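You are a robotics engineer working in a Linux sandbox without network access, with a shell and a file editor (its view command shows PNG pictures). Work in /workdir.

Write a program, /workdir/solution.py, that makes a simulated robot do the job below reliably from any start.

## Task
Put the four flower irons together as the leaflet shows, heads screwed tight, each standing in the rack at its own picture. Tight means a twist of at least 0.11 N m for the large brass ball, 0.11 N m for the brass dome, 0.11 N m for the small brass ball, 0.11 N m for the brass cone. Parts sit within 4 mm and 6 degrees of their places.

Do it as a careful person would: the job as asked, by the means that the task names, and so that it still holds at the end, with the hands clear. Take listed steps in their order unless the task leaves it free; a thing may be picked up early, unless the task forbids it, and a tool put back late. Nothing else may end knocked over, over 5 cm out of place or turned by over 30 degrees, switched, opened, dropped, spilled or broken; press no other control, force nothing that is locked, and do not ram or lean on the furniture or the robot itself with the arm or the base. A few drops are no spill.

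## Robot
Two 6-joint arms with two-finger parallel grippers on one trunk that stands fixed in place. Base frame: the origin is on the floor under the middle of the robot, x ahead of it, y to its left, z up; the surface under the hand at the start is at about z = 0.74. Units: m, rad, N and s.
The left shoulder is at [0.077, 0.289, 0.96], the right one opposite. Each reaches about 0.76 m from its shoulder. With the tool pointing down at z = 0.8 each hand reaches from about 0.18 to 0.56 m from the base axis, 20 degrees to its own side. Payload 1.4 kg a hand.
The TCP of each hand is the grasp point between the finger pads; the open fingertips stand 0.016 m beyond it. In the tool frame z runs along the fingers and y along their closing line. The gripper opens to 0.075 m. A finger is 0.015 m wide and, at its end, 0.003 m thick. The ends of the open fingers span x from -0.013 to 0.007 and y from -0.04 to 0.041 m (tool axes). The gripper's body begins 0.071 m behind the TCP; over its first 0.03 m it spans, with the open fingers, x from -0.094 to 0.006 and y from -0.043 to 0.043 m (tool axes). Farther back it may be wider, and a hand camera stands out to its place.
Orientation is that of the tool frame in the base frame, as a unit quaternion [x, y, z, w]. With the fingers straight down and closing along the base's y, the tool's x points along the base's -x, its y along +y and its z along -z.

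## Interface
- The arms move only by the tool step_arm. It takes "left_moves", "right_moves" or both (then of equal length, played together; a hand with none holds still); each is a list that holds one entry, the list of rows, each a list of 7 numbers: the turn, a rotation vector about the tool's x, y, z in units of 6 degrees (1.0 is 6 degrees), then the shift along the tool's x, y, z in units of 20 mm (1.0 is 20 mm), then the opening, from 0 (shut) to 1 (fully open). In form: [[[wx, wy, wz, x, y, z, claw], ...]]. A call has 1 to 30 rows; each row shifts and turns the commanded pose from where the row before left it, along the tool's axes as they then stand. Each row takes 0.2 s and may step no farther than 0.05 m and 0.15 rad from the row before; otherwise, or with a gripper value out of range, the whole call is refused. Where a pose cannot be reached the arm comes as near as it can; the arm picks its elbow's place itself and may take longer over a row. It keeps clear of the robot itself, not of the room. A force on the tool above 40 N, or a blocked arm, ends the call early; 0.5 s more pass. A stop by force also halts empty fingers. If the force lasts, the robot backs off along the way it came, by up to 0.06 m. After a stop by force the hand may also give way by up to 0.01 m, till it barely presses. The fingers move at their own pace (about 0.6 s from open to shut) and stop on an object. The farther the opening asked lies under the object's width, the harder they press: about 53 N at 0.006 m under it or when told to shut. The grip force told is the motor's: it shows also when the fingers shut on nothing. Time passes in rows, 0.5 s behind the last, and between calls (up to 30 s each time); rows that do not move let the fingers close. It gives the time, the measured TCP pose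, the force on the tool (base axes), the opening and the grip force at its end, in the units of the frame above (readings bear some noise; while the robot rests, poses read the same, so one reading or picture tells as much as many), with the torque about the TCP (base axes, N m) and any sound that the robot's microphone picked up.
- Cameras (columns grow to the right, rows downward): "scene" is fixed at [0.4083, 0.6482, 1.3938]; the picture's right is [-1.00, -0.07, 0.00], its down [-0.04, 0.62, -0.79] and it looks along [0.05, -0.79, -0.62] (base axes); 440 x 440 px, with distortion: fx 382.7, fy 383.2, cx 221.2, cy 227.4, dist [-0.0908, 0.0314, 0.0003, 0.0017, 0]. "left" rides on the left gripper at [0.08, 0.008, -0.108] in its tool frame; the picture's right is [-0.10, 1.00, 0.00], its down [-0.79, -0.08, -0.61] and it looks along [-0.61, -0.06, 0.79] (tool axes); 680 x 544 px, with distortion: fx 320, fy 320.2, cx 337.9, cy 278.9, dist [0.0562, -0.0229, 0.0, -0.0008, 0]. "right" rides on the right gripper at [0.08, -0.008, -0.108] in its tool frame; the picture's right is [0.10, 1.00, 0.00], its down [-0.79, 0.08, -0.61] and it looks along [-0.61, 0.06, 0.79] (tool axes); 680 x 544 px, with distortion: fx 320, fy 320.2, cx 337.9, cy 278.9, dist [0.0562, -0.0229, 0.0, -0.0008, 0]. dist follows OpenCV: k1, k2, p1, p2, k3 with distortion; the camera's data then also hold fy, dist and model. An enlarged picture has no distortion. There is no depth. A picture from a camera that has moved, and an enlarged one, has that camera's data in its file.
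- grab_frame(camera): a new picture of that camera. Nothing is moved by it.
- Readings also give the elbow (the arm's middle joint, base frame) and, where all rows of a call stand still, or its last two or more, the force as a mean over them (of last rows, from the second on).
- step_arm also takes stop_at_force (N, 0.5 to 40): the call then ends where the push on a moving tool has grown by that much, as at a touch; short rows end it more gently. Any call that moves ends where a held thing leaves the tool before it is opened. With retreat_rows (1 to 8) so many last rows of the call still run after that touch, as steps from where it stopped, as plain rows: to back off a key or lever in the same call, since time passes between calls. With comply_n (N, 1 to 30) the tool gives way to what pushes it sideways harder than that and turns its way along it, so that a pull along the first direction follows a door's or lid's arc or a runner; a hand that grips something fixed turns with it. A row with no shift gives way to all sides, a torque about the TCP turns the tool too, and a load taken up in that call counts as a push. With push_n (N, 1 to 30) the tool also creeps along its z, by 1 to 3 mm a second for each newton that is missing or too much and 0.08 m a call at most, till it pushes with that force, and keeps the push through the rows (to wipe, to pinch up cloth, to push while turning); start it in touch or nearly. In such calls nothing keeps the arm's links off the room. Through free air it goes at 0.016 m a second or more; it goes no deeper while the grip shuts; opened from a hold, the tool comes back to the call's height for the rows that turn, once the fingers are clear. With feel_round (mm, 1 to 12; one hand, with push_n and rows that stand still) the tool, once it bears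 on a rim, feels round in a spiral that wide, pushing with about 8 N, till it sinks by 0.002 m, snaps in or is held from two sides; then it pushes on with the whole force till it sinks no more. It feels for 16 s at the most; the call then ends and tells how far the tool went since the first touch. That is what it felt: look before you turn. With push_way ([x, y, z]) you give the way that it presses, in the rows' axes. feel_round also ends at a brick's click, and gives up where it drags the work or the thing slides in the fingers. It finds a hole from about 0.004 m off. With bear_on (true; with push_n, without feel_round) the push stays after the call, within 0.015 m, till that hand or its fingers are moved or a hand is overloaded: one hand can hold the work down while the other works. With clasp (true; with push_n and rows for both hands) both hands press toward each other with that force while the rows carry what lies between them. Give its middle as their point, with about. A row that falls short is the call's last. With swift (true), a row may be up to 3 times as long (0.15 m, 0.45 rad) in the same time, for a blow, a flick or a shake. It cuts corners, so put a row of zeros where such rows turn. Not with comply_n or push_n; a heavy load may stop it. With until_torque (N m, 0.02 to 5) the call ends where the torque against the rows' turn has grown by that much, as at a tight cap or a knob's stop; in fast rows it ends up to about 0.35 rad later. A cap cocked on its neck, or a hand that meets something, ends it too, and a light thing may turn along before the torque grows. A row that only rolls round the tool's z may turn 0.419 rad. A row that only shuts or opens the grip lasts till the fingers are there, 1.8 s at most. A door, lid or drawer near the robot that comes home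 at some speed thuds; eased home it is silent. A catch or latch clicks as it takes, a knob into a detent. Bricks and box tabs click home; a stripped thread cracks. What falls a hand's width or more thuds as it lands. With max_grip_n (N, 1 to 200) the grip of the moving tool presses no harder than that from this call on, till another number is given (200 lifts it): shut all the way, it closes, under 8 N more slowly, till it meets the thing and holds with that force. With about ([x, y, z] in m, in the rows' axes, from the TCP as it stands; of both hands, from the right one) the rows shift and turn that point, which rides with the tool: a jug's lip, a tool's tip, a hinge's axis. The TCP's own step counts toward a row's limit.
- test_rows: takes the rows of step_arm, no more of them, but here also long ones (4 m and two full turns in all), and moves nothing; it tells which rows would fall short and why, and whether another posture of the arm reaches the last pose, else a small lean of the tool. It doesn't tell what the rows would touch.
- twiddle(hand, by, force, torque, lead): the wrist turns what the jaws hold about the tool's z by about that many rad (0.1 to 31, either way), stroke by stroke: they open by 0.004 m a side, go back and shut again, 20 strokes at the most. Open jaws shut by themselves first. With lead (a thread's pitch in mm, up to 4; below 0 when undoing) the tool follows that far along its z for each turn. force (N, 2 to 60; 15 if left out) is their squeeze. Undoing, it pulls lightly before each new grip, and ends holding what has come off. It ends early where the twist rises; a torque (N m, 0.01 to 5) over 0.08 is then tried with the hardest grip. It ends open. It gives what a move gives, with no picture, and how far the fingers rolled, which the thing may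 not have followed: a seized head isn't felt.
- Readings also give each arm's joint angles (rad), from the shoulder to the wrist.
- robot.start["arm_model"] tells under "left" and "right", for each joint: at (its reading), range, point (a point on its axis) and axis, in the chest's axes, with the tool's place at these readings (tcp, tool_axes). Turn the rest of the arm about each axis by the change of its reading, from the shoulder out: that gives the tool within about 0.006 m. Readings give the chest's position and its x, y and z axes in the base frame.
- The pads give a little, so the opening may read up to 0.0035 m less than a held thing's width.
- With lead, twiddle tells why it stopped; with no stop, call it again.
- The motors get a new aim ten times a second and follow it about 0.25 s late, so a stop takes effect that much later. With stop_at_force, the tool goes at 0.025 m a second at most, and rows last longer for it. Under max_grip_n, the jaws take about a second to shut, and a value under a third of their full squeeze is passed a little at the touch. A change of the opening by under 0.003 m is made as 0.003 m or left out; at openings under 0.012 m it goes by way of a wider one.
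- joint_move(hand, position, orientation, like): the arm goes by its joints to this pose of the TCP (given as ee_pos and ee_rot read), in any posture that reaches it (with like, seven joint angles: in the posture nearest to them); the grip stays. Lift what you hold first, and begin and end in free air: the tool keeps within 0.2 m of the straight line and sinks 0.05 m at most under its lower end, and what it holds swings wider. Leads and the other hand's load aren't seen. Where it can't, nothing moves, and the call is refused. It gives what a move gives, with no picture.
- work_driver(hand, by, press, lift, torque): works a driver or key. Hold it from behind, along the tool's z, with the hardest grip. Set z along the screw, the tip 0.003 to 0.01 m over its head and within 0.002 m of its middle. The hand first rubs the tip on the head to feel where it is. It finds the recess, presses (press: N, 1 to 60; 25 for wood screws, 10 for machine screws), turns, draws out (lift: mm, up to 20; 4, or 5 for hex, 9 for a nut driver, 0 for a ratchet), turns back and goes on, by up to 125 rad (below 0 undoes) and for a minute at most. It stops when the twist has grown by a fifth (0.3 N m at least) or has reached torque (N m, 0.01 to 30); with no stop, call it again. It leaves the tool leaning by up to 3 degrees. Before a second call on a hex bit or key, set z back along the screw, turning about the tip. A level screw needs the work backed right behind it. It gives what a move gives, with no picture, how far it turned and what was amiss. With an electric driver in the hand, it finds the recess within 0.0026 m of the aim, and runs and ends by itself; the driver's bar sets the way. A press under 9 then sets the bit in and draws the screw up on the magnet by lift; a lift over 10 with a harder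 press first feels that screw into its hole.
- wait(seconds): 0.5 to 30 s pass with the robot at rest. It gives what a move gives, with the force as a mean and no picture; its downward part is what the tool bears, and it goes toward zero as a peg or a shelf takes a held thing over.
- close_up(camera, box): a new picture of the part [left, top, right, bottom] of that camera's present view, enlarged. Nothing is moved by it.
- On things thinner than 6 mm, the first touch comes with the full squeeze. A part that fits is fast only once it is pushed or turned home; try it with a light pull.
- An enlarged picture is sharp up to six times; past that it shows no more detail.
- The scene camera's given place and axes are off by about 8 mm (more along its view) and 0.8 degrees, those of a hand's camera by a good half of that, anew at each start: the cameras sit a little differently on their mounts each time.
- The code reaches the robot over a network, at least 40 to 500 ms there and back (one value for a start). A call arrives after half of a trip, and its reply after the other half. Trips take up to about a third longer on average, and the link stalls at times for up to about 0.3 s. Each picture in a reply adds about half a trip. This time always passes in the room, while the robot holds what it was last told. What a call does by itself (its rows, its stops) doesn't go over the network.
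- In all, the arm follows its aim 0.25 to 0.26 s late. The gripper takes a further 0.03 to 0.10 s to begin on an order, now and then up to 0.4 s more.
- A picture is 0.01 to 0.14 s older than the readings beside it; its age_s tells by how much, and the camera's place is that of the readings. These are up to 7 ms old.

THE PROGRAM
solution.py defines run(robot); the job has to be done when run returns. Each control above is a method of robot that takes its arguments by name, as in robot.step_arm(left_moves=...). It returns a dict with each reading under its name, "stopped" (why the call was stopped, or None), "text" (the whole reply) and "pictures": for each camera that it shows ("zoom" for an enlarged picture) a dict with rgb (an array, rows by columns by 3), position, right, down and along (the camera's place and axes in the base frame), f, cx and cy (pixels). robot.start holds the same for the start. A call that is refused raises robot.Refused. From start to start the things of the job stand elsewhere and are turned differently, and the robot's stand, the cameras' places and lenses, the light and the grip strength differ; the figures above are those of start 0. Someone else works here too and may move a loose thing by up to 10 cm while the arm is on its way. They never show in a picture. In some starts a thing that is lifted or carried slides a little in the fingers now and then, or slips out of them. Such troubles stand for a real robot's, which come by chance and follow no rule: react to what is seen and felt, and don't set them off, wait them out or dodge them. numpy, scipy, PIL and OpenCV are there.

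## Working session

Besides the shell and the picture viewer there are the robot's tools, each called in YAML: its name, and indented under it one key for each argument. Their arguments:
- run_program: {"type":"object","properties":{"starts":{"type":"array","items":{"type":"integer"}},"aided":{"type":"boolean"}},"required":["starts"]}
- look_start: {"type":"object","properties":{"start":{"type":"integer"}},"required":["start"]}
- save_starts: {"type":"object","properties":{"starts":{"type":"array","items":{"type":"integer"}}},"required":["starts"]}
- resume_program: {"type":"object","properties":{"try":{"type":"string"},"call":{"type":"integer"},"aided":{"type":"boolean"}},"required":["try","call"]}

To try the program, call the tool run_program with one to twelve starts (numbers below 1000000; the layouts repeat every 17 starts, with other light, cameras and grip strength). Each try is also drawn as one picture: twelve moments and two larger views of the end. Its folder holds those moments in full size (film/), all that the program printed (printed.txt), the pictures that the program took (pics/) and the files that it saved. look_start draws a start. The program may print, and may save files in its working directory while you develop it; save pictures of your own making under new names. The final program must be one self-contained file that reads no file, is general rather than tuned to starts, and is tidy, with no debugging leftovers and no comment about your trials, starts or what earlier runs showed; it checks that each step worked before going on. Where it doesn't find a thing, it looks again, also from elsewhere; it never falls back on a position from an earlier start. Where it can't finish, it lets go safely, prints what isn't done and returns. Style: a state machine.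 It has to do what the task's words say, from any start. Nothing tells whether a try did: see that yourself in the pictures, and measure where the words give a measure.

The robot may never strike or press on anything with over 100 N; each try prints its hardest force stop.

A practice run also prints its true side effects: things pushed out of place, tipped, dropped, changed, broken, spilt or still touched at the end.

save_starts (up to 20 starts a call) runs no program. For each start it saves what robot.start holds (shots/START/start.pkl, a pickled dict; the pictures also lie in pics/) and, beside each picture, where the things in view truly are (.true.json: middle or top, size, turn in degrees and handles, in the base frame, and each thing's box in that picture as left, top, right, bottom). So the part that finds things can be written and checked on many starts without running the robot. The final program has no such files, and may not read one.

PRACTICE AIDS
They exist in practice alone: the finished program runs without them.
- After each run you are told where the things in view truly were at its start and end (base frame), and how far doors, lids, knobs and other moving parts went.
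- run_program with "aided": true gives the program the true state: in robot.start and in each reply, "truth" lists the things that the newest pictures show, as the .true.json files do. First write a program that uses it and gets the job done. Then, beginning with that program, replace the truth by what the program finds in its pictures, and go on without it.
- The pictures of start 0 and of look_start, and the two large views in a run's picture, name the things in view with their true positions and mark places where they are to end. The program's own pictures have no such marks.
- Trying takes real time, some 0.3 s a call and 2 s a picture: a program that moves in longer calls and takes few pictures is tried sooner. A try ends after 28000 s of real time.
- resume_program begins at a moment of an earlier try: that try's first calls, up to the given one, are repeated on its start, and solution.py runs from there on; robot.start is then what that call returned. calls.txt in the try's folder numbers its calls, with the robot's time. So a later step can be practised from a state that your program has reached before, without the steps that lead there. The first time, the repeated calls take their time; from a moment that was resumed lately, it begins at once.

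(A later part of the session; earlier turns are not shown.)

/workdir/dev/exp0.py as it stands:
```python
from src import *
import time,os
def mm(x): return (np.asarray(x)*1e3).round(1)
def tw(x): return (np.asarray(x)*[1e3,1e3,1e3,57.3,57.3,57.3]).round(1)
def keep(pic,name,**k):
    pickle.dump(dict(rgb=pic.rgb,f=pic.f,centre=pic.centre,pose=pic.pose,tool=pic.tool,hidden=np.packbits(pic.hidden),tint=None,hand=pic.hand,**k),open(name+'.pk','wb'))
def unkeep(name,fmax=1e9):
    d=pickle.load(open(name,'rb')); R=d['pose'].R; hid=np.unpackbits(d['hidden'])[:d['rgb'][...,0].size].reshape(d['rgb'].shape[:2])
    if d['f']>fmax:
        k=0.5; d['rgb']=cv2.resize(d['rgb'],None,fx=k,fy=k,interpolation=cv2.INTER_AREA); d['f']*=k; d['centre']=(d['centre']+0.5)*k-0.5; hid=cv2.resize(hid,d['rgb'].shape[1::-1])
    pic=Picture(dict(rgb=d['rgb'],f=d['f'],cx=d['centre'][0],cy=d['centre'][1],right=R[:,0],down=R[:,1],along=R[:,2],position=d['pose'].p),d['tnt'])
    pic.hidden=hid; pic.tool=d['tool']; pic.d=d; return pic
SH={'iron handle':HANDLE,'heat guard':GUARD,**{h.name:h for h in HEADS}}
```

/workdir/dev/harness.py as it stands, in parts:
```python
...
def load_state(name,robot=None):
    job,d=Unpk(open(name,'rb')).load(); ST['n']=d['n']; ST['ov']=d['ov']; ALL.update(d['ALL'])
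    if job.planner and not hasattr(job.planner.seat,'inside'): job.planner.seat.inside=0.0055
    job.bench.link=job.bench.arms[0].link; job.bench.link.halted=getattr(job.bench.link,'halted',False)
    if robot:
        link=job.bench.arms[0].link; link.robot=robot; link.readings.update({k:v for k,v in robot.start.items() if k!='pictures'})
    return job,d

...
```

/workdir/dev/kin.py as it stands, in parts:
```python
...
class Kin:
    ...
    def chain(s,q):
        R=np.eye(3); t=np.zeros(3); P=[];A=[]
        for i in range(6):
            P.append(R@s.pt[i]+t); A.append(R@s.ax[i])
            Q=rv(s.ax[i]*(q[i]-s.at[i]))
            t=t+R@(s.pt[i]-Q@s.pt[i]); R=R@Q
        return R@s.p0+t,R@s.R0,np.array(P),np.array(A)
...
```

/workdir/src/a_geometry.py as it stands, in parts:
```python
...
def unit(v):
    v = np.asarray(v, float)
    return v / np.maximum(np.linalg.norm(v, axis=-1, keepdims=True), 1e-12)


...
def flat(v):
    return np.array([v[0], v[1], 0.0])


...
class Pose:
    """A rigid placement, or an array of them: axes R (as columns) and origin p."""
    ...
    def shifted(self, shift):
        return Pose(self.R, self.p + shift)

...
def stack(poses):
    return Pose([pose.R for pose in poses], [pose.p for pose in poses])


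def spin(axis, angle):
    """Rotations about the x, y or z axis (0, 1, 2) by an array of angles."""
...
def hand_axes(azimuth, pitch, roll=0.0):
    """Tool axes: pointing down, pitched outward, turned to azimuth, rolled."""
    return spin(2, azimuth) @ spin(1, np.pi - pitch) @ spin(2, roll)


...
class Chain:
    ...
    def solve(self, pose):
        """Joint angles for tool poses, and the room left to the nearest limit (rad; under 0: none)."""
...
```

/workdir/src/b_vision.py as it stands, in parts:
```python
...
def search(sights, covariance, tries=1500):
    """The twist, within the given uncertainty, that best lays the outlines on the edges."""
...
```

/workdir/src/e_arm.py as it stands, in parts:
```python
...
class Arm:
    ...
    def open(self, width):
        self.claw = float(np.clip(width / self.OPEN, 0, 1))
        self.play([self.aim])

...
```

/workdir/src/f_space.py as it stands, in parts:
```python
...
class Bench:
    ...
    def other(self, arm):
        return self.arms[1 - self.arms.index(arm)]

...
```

```bash
cd /workdir && grep "STATE\|TROUBLE" runs/034_start21/log.txt | grep -v "choose" | awk '{print $1,$2,$3,$4,$(NF-4),$(NF-3),$NF}' | paste - - - | cut -c1-200; awk '/hold_up/{print ""; print "HEAD"} /shut . [0-9]+ got/{if(s)printf "| %s:%s ",$5,$7} /turn_tight/{s=1} /> lean/{s=0} /TWIST/{printf "%.0f ",$4*100}' runs/034_start21/log.txt | fold -w 220
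```

```text
0 0.0 STATE calibrate set up 0	41 85.9 STATE survey set up 59	95 163.4 STATE pick brass cone 133
102 176.9 STATE place brass cone 143	124 213.1 STATE pick brass ball 181	132 226.3 STATE place brass ball 191
154 264.9 STATE pick brass dome 231	163 279.2 STATE place brass dome 240	185 317.0 STATE pick brass ball 275
194 330.9 STATE place brass ball 285	216 369.6 STATE pick brass cone 323	227 388.8 STATE place brass cone 335
246 420.7 STATE pick brass ball 366	254 435.4 STATE place brass ball 376	275 470.5 STATE pick brass dome 412
283 486.4 STATE place brass dome 422	311 528.7 STATE pick brass ball 468	320 544.7 STATE place brass ball 478
343 585.5 STATE pick ball on 519	357 608.2 STATE place ball on 533	381 645.6 STATE pick ball tight 571
392 666.9 STATE screw ball tight 588	526 932.2 STATE place ball tight 979	549 971.7 STATE pick dome on 1036
557 1018.5 STATE place dome on 1072	565 1054.9 STATE pick dome on 1109	575 1071.3 STATE place dome on 1119
596 1109.5 STATE pick dome tight 1152	607 1129.1 STATE screw dome tight 1165	745 1392.0 STATE place dome tight 1502
768 1429.5 STATE pick ball on 1541	778 1448.1 STATE place ball on 1551	803 1486.3 STATE pick ball tight 1587
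811 1502.8 STATE screw ball tight 1599	953 1774.4 STATE place ball tight 1932	986 1824.1 STATE pick cone on 1992
998 1842.9 STATE place cone on 2002	1016 1877.1 STATE pick cone tight 2034	1028 1898.8 STATE screw cone tight 2049
1173 2177.2 STATE place cone tight 2386	1225 2234.0 TROUBLE the 157), ('mount', 90)]	1225 2234.0 STATE recover cone tight 2488
1229 2240.7 STATE inspect cone tight 2496	1251 2262.5 STATE screw cone tight 2528	1272 2295.5 STATE place cone tight 2559
1324 2350.1 TROUBLE the 157), ('mount', 90)]	1324 2350.1 STATE recover cone tight 2656	1327 2354.4 STATE inspect cone tight 2659
1350 2384.3 STATE screw cone tight 2700	1374 2422.6 STATE place cone tight 2739	

HEAD
| 15:13.6 -1 1 0 -0 2 | 15:11.6 -2 -1 -3 -6 -1 | 15:11.2 1 -1 -1 -1 4 | 15:11.2 0 -1 1 0 -0 | 15:11.2 -3 0 1 2 0 | 15:11.6 -0 -3 1 1 4 | 15:11.5 -2 2 1 1 4 | 15:11.7 1 -2 -2 2 2 | 21:16.6 -5 -5 4 1 5 | 21:16.7 -11 5 23 2
0 
HEAD
| 15:12.0 5 0 1 -1 -2 | 15:10.9 1 -0 -1 3 -1 | 15:10.5 -0 0 1 1 -4 | 15:12.2 2 1 3 -2 -2 | 15:11.4 0 1 2 -1 -2 | 15:11.1 3 1 -4 1 -2 | 15:11.3 2 8 2 -1 -1 | 15:11.7 1 -3 -2 -2 -5 | 22:20.2 0 -1 -1 -2 1 | 22:21.2 0 0 18 2
6 
HEAD
| 15:12.1 -0 2 -2 1 -1 | 15:13.1 4 4 7 8 | 35:32.6 4 -7 -6 -5 -5 | 35:32.8 1 -0 1 -0 -4 | 35:32.1 0 -1 -4 0 0 | 35:31.9 2 0 -4 -4 -0 | 35:33.8 3 2 -2 8 -1 | 35:33.3 5 2 1 2 1 | 35:29.9 3 1 -5 -4 -2 | 35:32.5 0 0 0 5 13 |
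 35:32.2 20 24 
HEAD
| 15:12.3 2 2 -1 -1 1 | 15:14.2 -1 1 -0 4 -0 | 15:14.5 0 2 2 1 2 | 15:13.6 -6 -0 -2 1 -2 | 15:13.6 2 -1 -2 2 -0 | 15:11.3 -0 -1 -1 0 -4 | 15:14.0 4 -0 -1 0 2 | 15:13.3 -1 -1 -2 0 -0 | 32:33.7 -1 1 -2 1 -1 | 32:28.0 -1 4 
16 22 | 36:31.8 40 27 
HEAD

HEAD
```

```bash
cd /workdir && grep -h "  # " runs/034_*/log.txt | cut -c1-200 | head; python3 - <<'E'
import re,numpy as np
L=[l for r in ('21','23') for l in open('runs/034_start%s/log.txt'%r) if 'TWIST' in l]
a=np.array([[float(x) for x in re.search(r'TWIST (\S+) turn (\S+) scr (\S+) hold (\S+)',l).groups()] for l in L])
f=a[np.abs(a[:,0])<0.085]
for k,n in ((0,'twist'),(2,'scr'),(3,'hold')):
    x=f[:,k]; print(n,'mean %.3f sd %.3f autocorr %.2f'%(x.mean(),x.std(),np.corrcoef(x[1:],x[:-1])[0,1]))
print(a[a[:,0]>0.1])
E
awk '$1>=1173 && $1<=1225' runs/034_start21/log.txt | grep "MEASURE\|nudge\|glide\|leaving\|in hand" | cut -c1-170 | head -40
```

```text
 523 1023.2   # step_arm ['stopped in row 1 (right hand): the held thing left the tool; the commanded pose is now the measured one']
twist mean 0.002 sd 0.026 autocorr 0.21
scr mean 0.046 sd 0.034 autocorr 0.12
hold mean -0.002 sd 0.032 autocorr 0.23
[[  0.228 -55.      0.304   0.192]
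 [  0.195 -85.      0.259   0.17 ]
 [  0.181 -25.      0.238   0.165]
 [  0.262   5.      0.297   0.267]
 [  0.133  35.      0.203   0.103]
 [  0.202 -85.      0.279   0.166]
 [  0.236 -55.      0.229   0.282]
 [  0.157 -55.      0.216   0.139]
 [  0.221 -85.      0.255   0.228]
 [  0.395   5.      0.448   0.382]
 [  0.266 -25.      0.31    0.262]
 [  0.164   5.      0.217   0.152]
 [  0.227 -85.      0.276   0.219]
 [  0.229 -85.      0.305   0.194]]
1173 2177.2    in hand foot [58.8  0.4 35.9] slant 66.5 side -0.3
1173 2177.2   leaving right cost 0.6 handle mid [349.5  62.4 847.4] tilt 12 head 155 tool [545.8 -91.9 820.8] tilt 67 az 56 place None
1176 2184.9    in hand foot [58.7  0.5 36.2] slant 65.3 side -0.4
1178 2189.6    in hand foot [58.9  0.4 35.8] slant 67.4 side -0.3
1179 2189.6   MEASURE [-1.7 -2.4 17.7] sd [0.1 0.1 0.1] tilt [ 0.1 -0.5] true mid-axis [-1.8 -2. ] z 875.0 tilt 0 base tilt 0
1180 2192.3     nudge r want [  1.7   2.4 -11.    0.    0.    0. ] got [  2.4   0.9 -11.2  -0.    0.3  -0.1] F [-1.6 -1.3  0.4]
1181 2192.3    in hand foot [59.   0.4 35.6] slant 67.6 side -0.3
1182 2192.3   MEASURE [ 0.1 -1.9  6.1] sd [0.1 0.1 0.1] tilt [ 0.3 -0.9] true mid-axis [ 0.2 -2. ] z 864.0 tilt 1 base tilt 0
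1183 2194.2     nudge r want [-0.1  1.9 -2.   0.   0.   0. ] got [ 0.2  1.7 -1.7 -0.1 -0.2  0.1] F [-1.3 -0.5 -1. ]
1184 2194.2    in hand foot [59.   0.4 35.7] slant 67.5 side -0.3
1185 2194.2   MEASURE [ 0.6 -0.7  4.4] sd [0.1 0.1 0.1] tilt [ 0.4 -0.6] true mid-axis [ 1.2 -0. ] z 862.0 tilt 1 base tilt 0
1186 2197.2     nudge r want [ -0.6   0.7 -14.4   0.    0.    0. ] got [ 0.4  1.9 -6.5  0.5 -0.4  0. ] F [-2.1 -1.7  3.2]
1187 2197.2    in hand foot [58.4  0.4 35.4] slant 67.7 side -0.2
1188 2197.2   MEASURE [ 2.3  1.9 -1.3] sd [0.1 0.1 0.2] tilt [ 0.1 -0. ] true mid-axis [2.2 1. ] z 856.0 tilt 0 base tilt 0
1189 2200.5     glide r want [ 0.   0.  13.3  0.   0.   0. ] miss [ 1.8  1.   7.8 -0.2 -0.5  0.4] F [ 1.2 -0.5 -2.9]
1190 2200.5    in hand foot [59.   0.3 35. ] slant 66.6 side -0.3
1191 2200.5   MEASURE [-1.1  0.9  2.8] sd [0.1 0.1 0.1] tilt [-0.4 -0.7] true mid-axis [-0.8 -0. ] z 860.0 tilt 1 base tilt 0
1192 2203.6     nudge r want [  1.1  -0.9 -12.8   0.    0.    0. ] got [ 1.6  0.1 -6.4  0.2 -0.8  0. ] F [-1.8  0.3  1.7]
1193 2203.6    in hand foot [59.   0.4 35.7] slant 66.9 side -0.4
1194 2203.6   MEASURE [ 1.7  1.9 -2.3] sd [0.1 0.1 0.2] tilt [-0.5  0.1] true mid-axis [1.2 1. ] z 856.0 tilt 1 base tilt 0
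1195 2206.3     nudge r want [-1.7 -1.9 -7.7  0.   0.   0. ] got [-0.7  0.1 -0.5  0.6 -0.2  0.7] F [-3.6 -0.5  3.2]
1196 2206.3    in hand foot [58.8  0.4 35.4] slant 67.7 side -0.3
1197 2206.3   MEASURE [ 1.7  1.9 -2.7] sd [0.1 0.1 0.2] tilt [-0.9  0.3] true mid-axis [ 0.2 -0. ] z 855.0 tilt 1 base tilt 0
1198 2208.4     nudge r want [-1.7 -1.9 -7.3  0.   0.   0. ] got [-0.3 -0.4 -0.8  0.6 -0.6  0.6] F [-4.1 -1.7  6.2]
1199 2208.4    in hand foot [58.7  0.4 34.5] slant 68.7 side -0.3
1200 2208.4   MEASURE [ 1.7  1.8 -3.5] sd [0.1 0.1 0.3] tilt [-1.3  0.5] true mid-axis [ 0.2 -1. ] z 855.0 tilt 2 base tilt 0
1201 2210.4     nudge r want [-1.7 -1.8 -6.5  0.   0.   0. ] got [-0.3 -0.  -0.8  0.6 -0.8  0.3] F [-3.5 -2.3  5.4]
1202 2210.4    in hand foot [58.9  0.4 33.4] slant 70.1 side -0.3
1203 2210.4   MEASURE [ 1.7  1.8 -2.8] sd [0.1 0.1 0.2] tilt [-1.2  0.8] true mid-axis [ 0.2 -1. ] z 855.0 tilt 2 base tilt 0
1204 2214.5     glide r want [ 0.   0.  14.8  0.   0.   0. ] miss [ 1.9  2.3  7.7 -0.5 -0.5  0.3] F [ 0.3  0.  -2.5]
1205 2214.5    in hand foot [59.5  0.5 34. ] slant 67.6 side -0.4
1206 2214.5   MEASURE [-1.1 -0.2  2.4] sd [0.1 0.1 0.1] tilt [-2.1  0.3] true mid-axis [-1.8 -3. ] z 860.0 tilt 2 base tilt 0
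1207 2217.5     nudge r want [  1.1   0.2 -12.4   0.    0.    0. ] got [ 2.   0.3 -5.7  0.1 -0.5 -0. ] F [-3.  -1.3  1.4]
1208 2217.5    in hand foot [60.   0.6 34.3] slant 69.1 side -0.5
1209 2217.5   MEASURE [ 1.5  0.6 -2.4] sd [0.1 0.1 0.2] tilt [-1.8  0.7] true mid-axis [ 0.2 -2. ] z 855.0 tilt 2 base tilt 0
1210 2220.2     nudge r want [-1.5 -0.6 -7.6  0.   0.   0. ] got [-1.2  1.2 -1.1  0.6 -0.4  0.7] F [-2.9 -1.2  4.2]
1211 2220.2    in hand foot [59.9  0.4 32.9] slant 71.8 side -0.3
1212 2220.2   MEASURE [ 1.2  1.5 -3.8] sd [0.1 0.2 0.4] tilt [-2.4  0.5] true mid-axis [-0.8 -2. ] z 855.0 tilt 3 base tilt 0
1213 2222.4     nudge r want [-1.2 -1.5 -6.2  0.   0.   0. ] got [-0.1 -0.6 -1.1  0.5 -0.5  0.5] F [-3.8 -3.3  5.3]
1214 2222.4    in hand foot [59.4  0.4 32.5] slant 71.6 side -0.3
```

```bash
cd /workdir && cat > dev/t_lean.py <<'E'
from harness import *
import itertools
jobs=[load_state(f)[0] for f in('/workdir/runs/027_start3/s0453_screw.pkl','/workdir/runs/034_start21/s0392_screw.pkl','/workdir/runs/034_start23/s0386_screw.pkl')]
ST_={'A':[(s,-70,12,45) for s in(62,70)],'B':[(s,0,12,r) for s in(62,70) for r in(0,45)],'C':[(s,0,12,0) for s in(88,96)],'D':[(s,t,0,0) for s in(86,96) for t in(-115,-40,35)],'E':[(s,t,0,r) for s in(80,96) for t,r in((-70,45),(0,25))],'E12':[(s,t,12,r) for s in(80,96) for t,r in((-70,45),(0,25))]}
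def ev(x,y,leanD,az):
    out={k:9 for k in [*ST_,'hold']}
    for job in jobs:
      b=job.bench
      for scr in b.arms:
        hol=b.other(scr); side=scr.side; foot=np.array([x,y*side,0.79])
        for rise in (0,0.016):
            lean=rot(leanD*DEG*np.cross(UP,unit(flat(scr.chain.base-foot))))
            H=(Pose(lean@spin(2,az*DEG*side),foot)@IRON_GRIPS.tools[1,0]).shifted(UP*rise)
            out['hold']=min(out['hold'],hol.errors.solve(H)[1])
            for k,L in ST_.items():
                Ps=[]
                for slant,turn,pitch,r in L:
                    ax=H.R@np.array([-np.sin(slant*DEG),0,-np.cos(slant*DEG)]); ahead=unit(np.cross(H.R[:,1],ax))
                    F=Pose(np.c_[ahead,np.cross(ax,ahead),ax],H.at([0,0,0.012]))
                    Ps.append(F@Pose(spin(1,pitch*DEG),UP*(164+r-60)*MM)@Pose(hand_axes(turn*DEG*side,0),-7*MM*UP))
                out[k]=min(out[k],scr.errors.solve(stack(Ps))[1].min())
    return out
f=lambda o:' '.join('%s %.2f'%kv for kv in o.items())
print('now',f(ev(.36,.06,11,42)))
R=[]
for c in itertools.product((.34,.36,.38),(.03,.06,.09),(0,4,8,11),(36,42,48)):
    o=ev(*c); R.append((min(v for k,v in o.items() if k!='E12'),c,o))
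for m,c,o in sorted(R,key=lambda r:-r[0])[:8]: print(c,f(o))
E
cd dev && python3 t_lean.py
```

```text
now A 0.15 B 0.22 C 0.06 D 0.17 E -0.05 E12 -0.23 hold 0.48
(0.34, 0.03, 11, 48) A 0.21 B 0.28 C 0.24 D 0.12 E 0.10 E12 -0.03 hold 0.44
(0.34, 0.06, 11, 48) A 0.21 B 0.27 C 0.20 D 0.20 E 0.08 E12 -0.06 hold 0.49
(0.34, 0.09, 11, 48) A 0.21 B 0.26 C 0.16 D 0.26 E 0.06 E12 -0.09 hold 0.52
(0.36, 0.03, 11, 48) A 0.17 B 0.26 C 0.19 D 0.14 E 0.04 E12 -0.10 hold 0.46
(0.36, 0.06, 11, 48) A 0.18 B 0.25 C 0.16 D 0.22 E 0.03 E12 -0.12 hold 0.49
(0.36, 0.09, 11, 48) A 0.19 B 0.24 C 0.12 D 0.22 E 0.02 E12 -0.14 hold 0.52
(0.34, 0.03, 11, 42) A 0.17 B 0.25 C 0.14 D 0.22 E 0.01 E12 -0.14 hold 0.45
(0.34, 0.06, 11, 42) A 0.18 B 0.24 C 0.11 D 0.21 E 0.01 E12 -0.16 hold 0.48
```

```bash
cd /workdir && ls && wc -l src/*.py && cat src/i*.py
```

```text
dev
m1.png
m2.png
pics
runs
shots
show_truth.py
solution.py
src
start0
   236 src/a_geometry.py
   532 src/b_vision.py
    67 src/c_parts.py
   121 src/d_calibration.py
   220 src/e_arm.py
   287 src/f_space.py
   355 src/g_finding.py
   129 src/h_planning.py
   257 src/i_handling.py
   193 src/j_job.py
  2397 total


# ---------------------------------------------------------------- handling parts

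class Handling:
    """Takes parts, puts them down and leads them into their seats."""

    def __init__(self, finder):
        self.finder, self.bench = finder, finder.bench

    def approach(self, move, grips):
        self.bench.park(self.bench.other(move.arm))
        move.arm.open(grips.opening)
        self.bench.travel(move.arm, backed(move.tool))

    def grasp(self, arm, thing, pose, tool, grips):
        """Shut the fingers on a thing that was seen at this pose."""
        arm.glide(tool)
        if arm.settle(tool) > 4 * MM:
            raise Trouble(f"the fingers do not get round the {thing.shape.name}")
        held = arm.pose.inv() @ pose
        arm.shut(grips.force)
        if not arm.holds(grips.width):
            raise Trouble(f"the fingers missed the {thing.shape.name}")
        thing.put(arm, arm.pose @ along(held.p * [1, 0, 1], held.axis * [1, 0, 1]))
        arm.weight = sum(part.shape.weight for part in thing.family())

    def lift(self, arm, height):
        goal = arm.pose.shifted(UP * height)
        arm.glide(goal, 0.004)
        if arm.settle(goal, 5 * MM) > 8 * MM:
            raise Trouble(f"the {arm.load.shape.name} does not come free")
        self.finder.in_hand(arm)

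    def release(self, arm, bearer, pose):
        """Let what bears the load take its weight, open the fingers and draw them back."""
        thing = arm.load
        arm.bear(0)
        arm.open(thing.shape.grips.opening)
        thing.put(bearer, pose)
        arm.glide(backed(arm.pose))

    def set_down(self, move):
        arm, thing = move.arm, move.thing
        self.bench.park(self.bench.other(arm))
        self.bench.travel(arm, move.tool.shifted(UP * Planner.HOVER))
        self.finder.in_hand(arm)
        pose = move.tool @ thing.offset
        goal = move.tool.shifted(UP * (TABLE_Z - pose.p[2] - thing.shape.lowest(angle_between(pose.axis, UP))))
        arm.glide(goal, 0.004)
        arm.settle(goal, 2 * MM, 2)
        self.release(arm, None, thing.pose)

    def watch(self, arm, thing, seat):
        """Bring the free hand's camera to where it sees the seat's mouth across the carrying hand's view."""
        mouth, carrier = seat.bearer.pose.at(seat.mouth), thing.bearer
        own = unit(flat(mouth - (carrier.pose @ carrier.lens).p))
        slope = 0.65 if seat.bearer is self.bench.rack else 0.3

        def worth(cameras):
            way = mouth - cameras.p
            across = np.abs(unit(way * [1, 1, 0]) @ np.cross(UP, own))
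            return (3 * across - 6 * np.maximum(np.linalg.norm(way, axis=1), 0.22) - 2 * np.abs(unit(way)[:, 2] + slope)
                    + 0.4 * arm.sees(cameras, thing.ends)[:, 1])

        in_rack = seat.bearer is self.bench.rack
        self.bench.go_look(arm, worth, np.array([thing.pose.p, mouth, mouth + UP * (0.05 if in_rack else -0.06)]),
                           thing.family() + ([seat.bearer] if in_rack else seat.bearer.family()))

    def lead_in(self, arm, seat):
        """Bring the carried part's foot down into the mouth in measured steps; gives its height there."""
        thing, pushes = arm.load, 0
        for _ in range(16):
            offset, _, tilt = self.finder.measure(thing, seat)
            aside, height = norm(offset[:2]), offset[2]
            if height < -seat.inside and aside < 4 * MM or pushes and height < 2 * MM - seat.depth and aside < 1.6 * MM:
                return height
            if height > 11 * MM:
                step = max(height - 11 * MM, 6 * MM)
            elif aside < (0.9 if pushes else 0.6) * seat.catch and pushes < 4:
                step = -min(seat.depth + 2 * MM, 10 * MM)
            else:
                step = max(height - 2 * MM, 3.5 * MM) if height > 0.8 * MM and not pushes else 12 * MM
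            pushes = pushes + 1 if step < 0 else 0
            if step > max(height, 8 * MM):
                arm.glide(arm.pose.shifted(UP * (step - height)), 0.004)
            else:
                tilt = tilt * (norm(tilt) > (1.5 if height > 11 * MM else 4) * DEG)
                arm.nudge(arm.pose.turned(rot(tilt), thing.pose.p).shifted(UP * step - offset))
        raise Trouble(f"the {thing.shape.name} does not find its seat")

    def mount(self, move, seat):
        arm, thing, other = move.arm, move.thing, self.bench.other(move.arm)
        self.bench.park(other)
        self.bench.travel(arm, move.tool.shifted(UP * (seat.depth + Planner.HOVER)))
        self.finder.in_hand(arm)
        self.watch(other, thing, seat)
        height = self.lead_in(arm, seat)
        if height < -5.5 * MM:
            goal = arm.pose.shifted(-UP * (height + seat.depth))
            arm.nudge(goal)
            if arm.pose.p[2] - goal.p[2] > 3 * MM:
                arm.nudge(arm.pose.shifted(UP * (goal.p[2] - arm.pose.p[2])))
        self.release(arm, seat.bearer, seat.pose)
        offset, doubt, _ = self.finder.measure(thing, seat)
        miss = offset + UP * seat.depth
        if miss @ np.linalg.solve(doubt + np.eye(3) * MM ** 2, miss) > 12:
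            raise Trouble(f"the {thing.shape.name} is not in its seat")

    def withdraw(self, arm):
        """After trouble: let go of all but a load, and get the hand into free air."""
        if not arm.load:
            arm.weight = 0.0
            arm.open(max(arm.claw * Arm.OPEN, arm.width + 0.014 * (arm.claw == 0)))
        for _ in range(4):
            if Space(self.bench, arm).clearance(arm.q[None], arm.width, loaded=True)[0] > 0.01:
                return
            arm.glide(arm.pose.shifted(UP * 0.02) if arm.load else backed(arm.pose, 0.025), 0.005)


class Screwing:
    """One hand holds an iron up over the table while the other turns its head tight.

    A twisted handle swings square to the fingers that pinch it, so it is leant that way first, and back after.
    """

    SQUARE, TIP, SWING = 91 * DEG, 12 * DEG, np.array([35, -115]) * DEG
    LIGHT, FRICTION, RESISTS, TIGHT = 15, 0.02, 0.06, 0.16

    def __init__(self, finder, holder):
        self.finder, self.bench, self.holder, self.iron = finder, finder.bench, holder, holder.load
        self.screwer, self.head = self.bench.other(holder), holder.load.head
        self.width = self.head.shape.grips.width
        self.firm = 0.66 / self.width
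        self.spot, self.stance = None, (-70 * DEG, self.TIP, 0.045)

    def hold_up(self):
        side = self.screwer.side
        foot = np.array([0.36, 0.06 * side, 0.79])
        lean = rot(11 * DEG * np.cross(UP, unit(flat(self.screwer.chain.base - foot))))
        tool = Pose(lean @ spin(2, 42 * DEG * side), foot) @ IRON_GRIPS.tools[1, 0]
        tools = stack([tool.shifted(UP * rise) for rise in (0, 0.008, 0.016, 0.024)])
        self.bench.park(self.screwer)
        gaps = Space(self.bench, self.holder).clearance(self.holder.errors.solve(tools)[0], self.holder.width, True)
        self.bench.travel(self.holder, tools[np.minimum(gaps, 0.018).argmax()])
        self.holder.shut(200)

    def slant(self):
        return angle_between(self.holder.pose.axis, -self.iron.pose.axis)

    def expect(self, place=None):
        """Take the head's axes from the holding hand: x away from that hand, z along the iron."""
        self.finder.in_hand(self.holder)
        axis = self.iron.pose.axis
        ahead = unit(np.cross(self.holder.pose.R[:, 1], axis))
        self.spot = Pose(np.c_[ahead, np.cross(axis, ahead), axis], self.head.pose.p if place is None else place)

    def look(self, doubt):
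        """Find the head as the screwing hand's camera has it."""
        shape = self.head.shape
        picture = self.screwer.zoom(self.spot.at([shape.middle]), 0.035 + 2 * doubt)
        for slack in (doubt, 2.5 * doubt):
            found = fit(shape, self.spot, spread(slack, 0.5 * DEG), [picture], tries=3000)
            if found.seen > 0.4:
                self.spot = self.spot.shifted(found.pose.at(shape.middle) - self.spot.at(shape.middle))
                return
        raise Trouble(f"the {shape.name} is not seen on its iron")

    def crank(self, spot, stance):
        """The screwing hand's pose: turned about the iron, tipped away from the other hand, raised over the head."""
        turn, tip, rise = stance
        return (spot @ Pose(spin(1, tip), UP * (self.head.shape.band + rise))
                @ Pose(hand_axes(turn * self.screwer.side, 0), -7 * MM * UP))

    def swing(self, end, turn, tip=0.0, rise=0.0, pace=0.13):
        """Carry the screwing hand to a new stance, as the head goes from its spot to an end."""
        stances = np.linspace(self.stance, (turn, tip, rise), 30)
        self.screwer.follow([self.crank(self.spot.towards(end, share), stance)
                             for share, stance in zip(np.linspace(0, 1, 30), stances)], 0.01, pace)
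        self.stance = stances[-1]

    def pinch(self, force):
        self.look(2.5 * MM)
        self.screwer.settle(self.crank(self.spot, self.stance), 1.2 * MM, 2)
        self.screwer.shut(force)
        if not self.screwer.holds(self.width):
            raise Trouble(f"the fingers missed the {self.head.shape.name}")

    def lean(self, slant, force):
        """Swing the iron in the holding hand's loosened fingers to this slant, by its head."""
        pivot = self.spot.at(self.head.pose.local(self.holder.pose.at([0, 0, 0.012])) * UP)
        end = self.spot.turned(rot(self.spot.R[:, 1] * (slant - self.slant())), pivot)
        self.pinch(force)
        self.holder.shut(12)
        self.swing(end.shifted(-end.axis * MM), 0, self.TIP, pace=0.05)
        self.screwer.settle(self.crank(end, self.stance), 1.5 * MM, 3)
        self.holder.shut(200)
        self.iron.put(self.holder, self.iron.pose.turned(end.R @ self.spot.R.T, self.holder.pose.at([0, 0, 0.012])))
        self.screwer.open(self.width + 0.02)
        self.spot = end

    def twist(self):
        """The torque between the two hands about the iron's axis, less what the wrist's friction adds to it."""
        torque = np.array(self.screwer.reading("torque")) - self.holder.reading("torque")
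        return torque @ self.spot.axis / 2 - self.FRICTION

    def stroke(self, line, force):
        """Turn the head on by one stroke, which ends early where it resists; gives the twists that it met."""
        turns, twists = np.linspace(*self.SWING[::self.screwer.side], 6), []
        self.swing(self.spot, turns[0])
        self.pinch(force)
        if norm(line.local(self.spot.p)[:2]) > 9 * MM:
            raise Trouble("the iron has slid in the fingers")
        for turn in turns[1:]:
            end = line.shifted(line.axis * line.local(self.spot.p)[2])
            self.swing(end, turn)
            self.spot = end
            if self.twist() > self.RESISTS:
                twists.append(self.twist())
            if len(twists) == 2:
                break
        self.screwer.open(self.width + 0.02)
        return twists

    def turn_tight(self):
        """Screw the head on with a light grip, then tighten it with a grip that slips before the thread suffers."""
        self.look(2.5 * MM)
        line, force = self.spot, self.LIGHT
        for count in range(24):
            twists = self.stroke(line, force)
            if len(twists) == 2 and min(twists) > self.TIGHT:
                return self.swing(self.spot, 0, self.TIP)
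            if count >= 7 or len(twists) == 2:
                force = max(self.firm, force * (1.12 if len(twists) == 2 else 1))
        raise Trouble(f"the {self.head.shape.name} does not come tight")

    def run(self):
        self.hold_up()
        self.expect()
        self.screwer.open(self.width + 0.02)
        self.bench.travel(self.screwer, self.crank(self.spot, self.stance))
        self.look(5 * MM)
        self.swing(self.spot, 0, self.TIP, 0.025)
        self.look(3 * MM)
        self.swing(self.spot, 0, self.TIP)
        if not self.head.tight:
            if abs(self.slant() - self.SQUARE) > 6 * DEG:
                self.lean(self.SQUARE, self.LIGHT)
                self.expect(self.spot.p)
            self.turn_tight()
            self.head.tight = True
            self.expect(self.spot.p)
        self.lean(67 * DEG, self.firm)
        self.swing(self.spot, 0, self.TIP, 0.045)
        self.head.offset = Pose(p=UP * Handle.THREAD_END)
        self.holder.shut(HANDLE.grips.force)
        self.finder.in_hand(self.holder)
```

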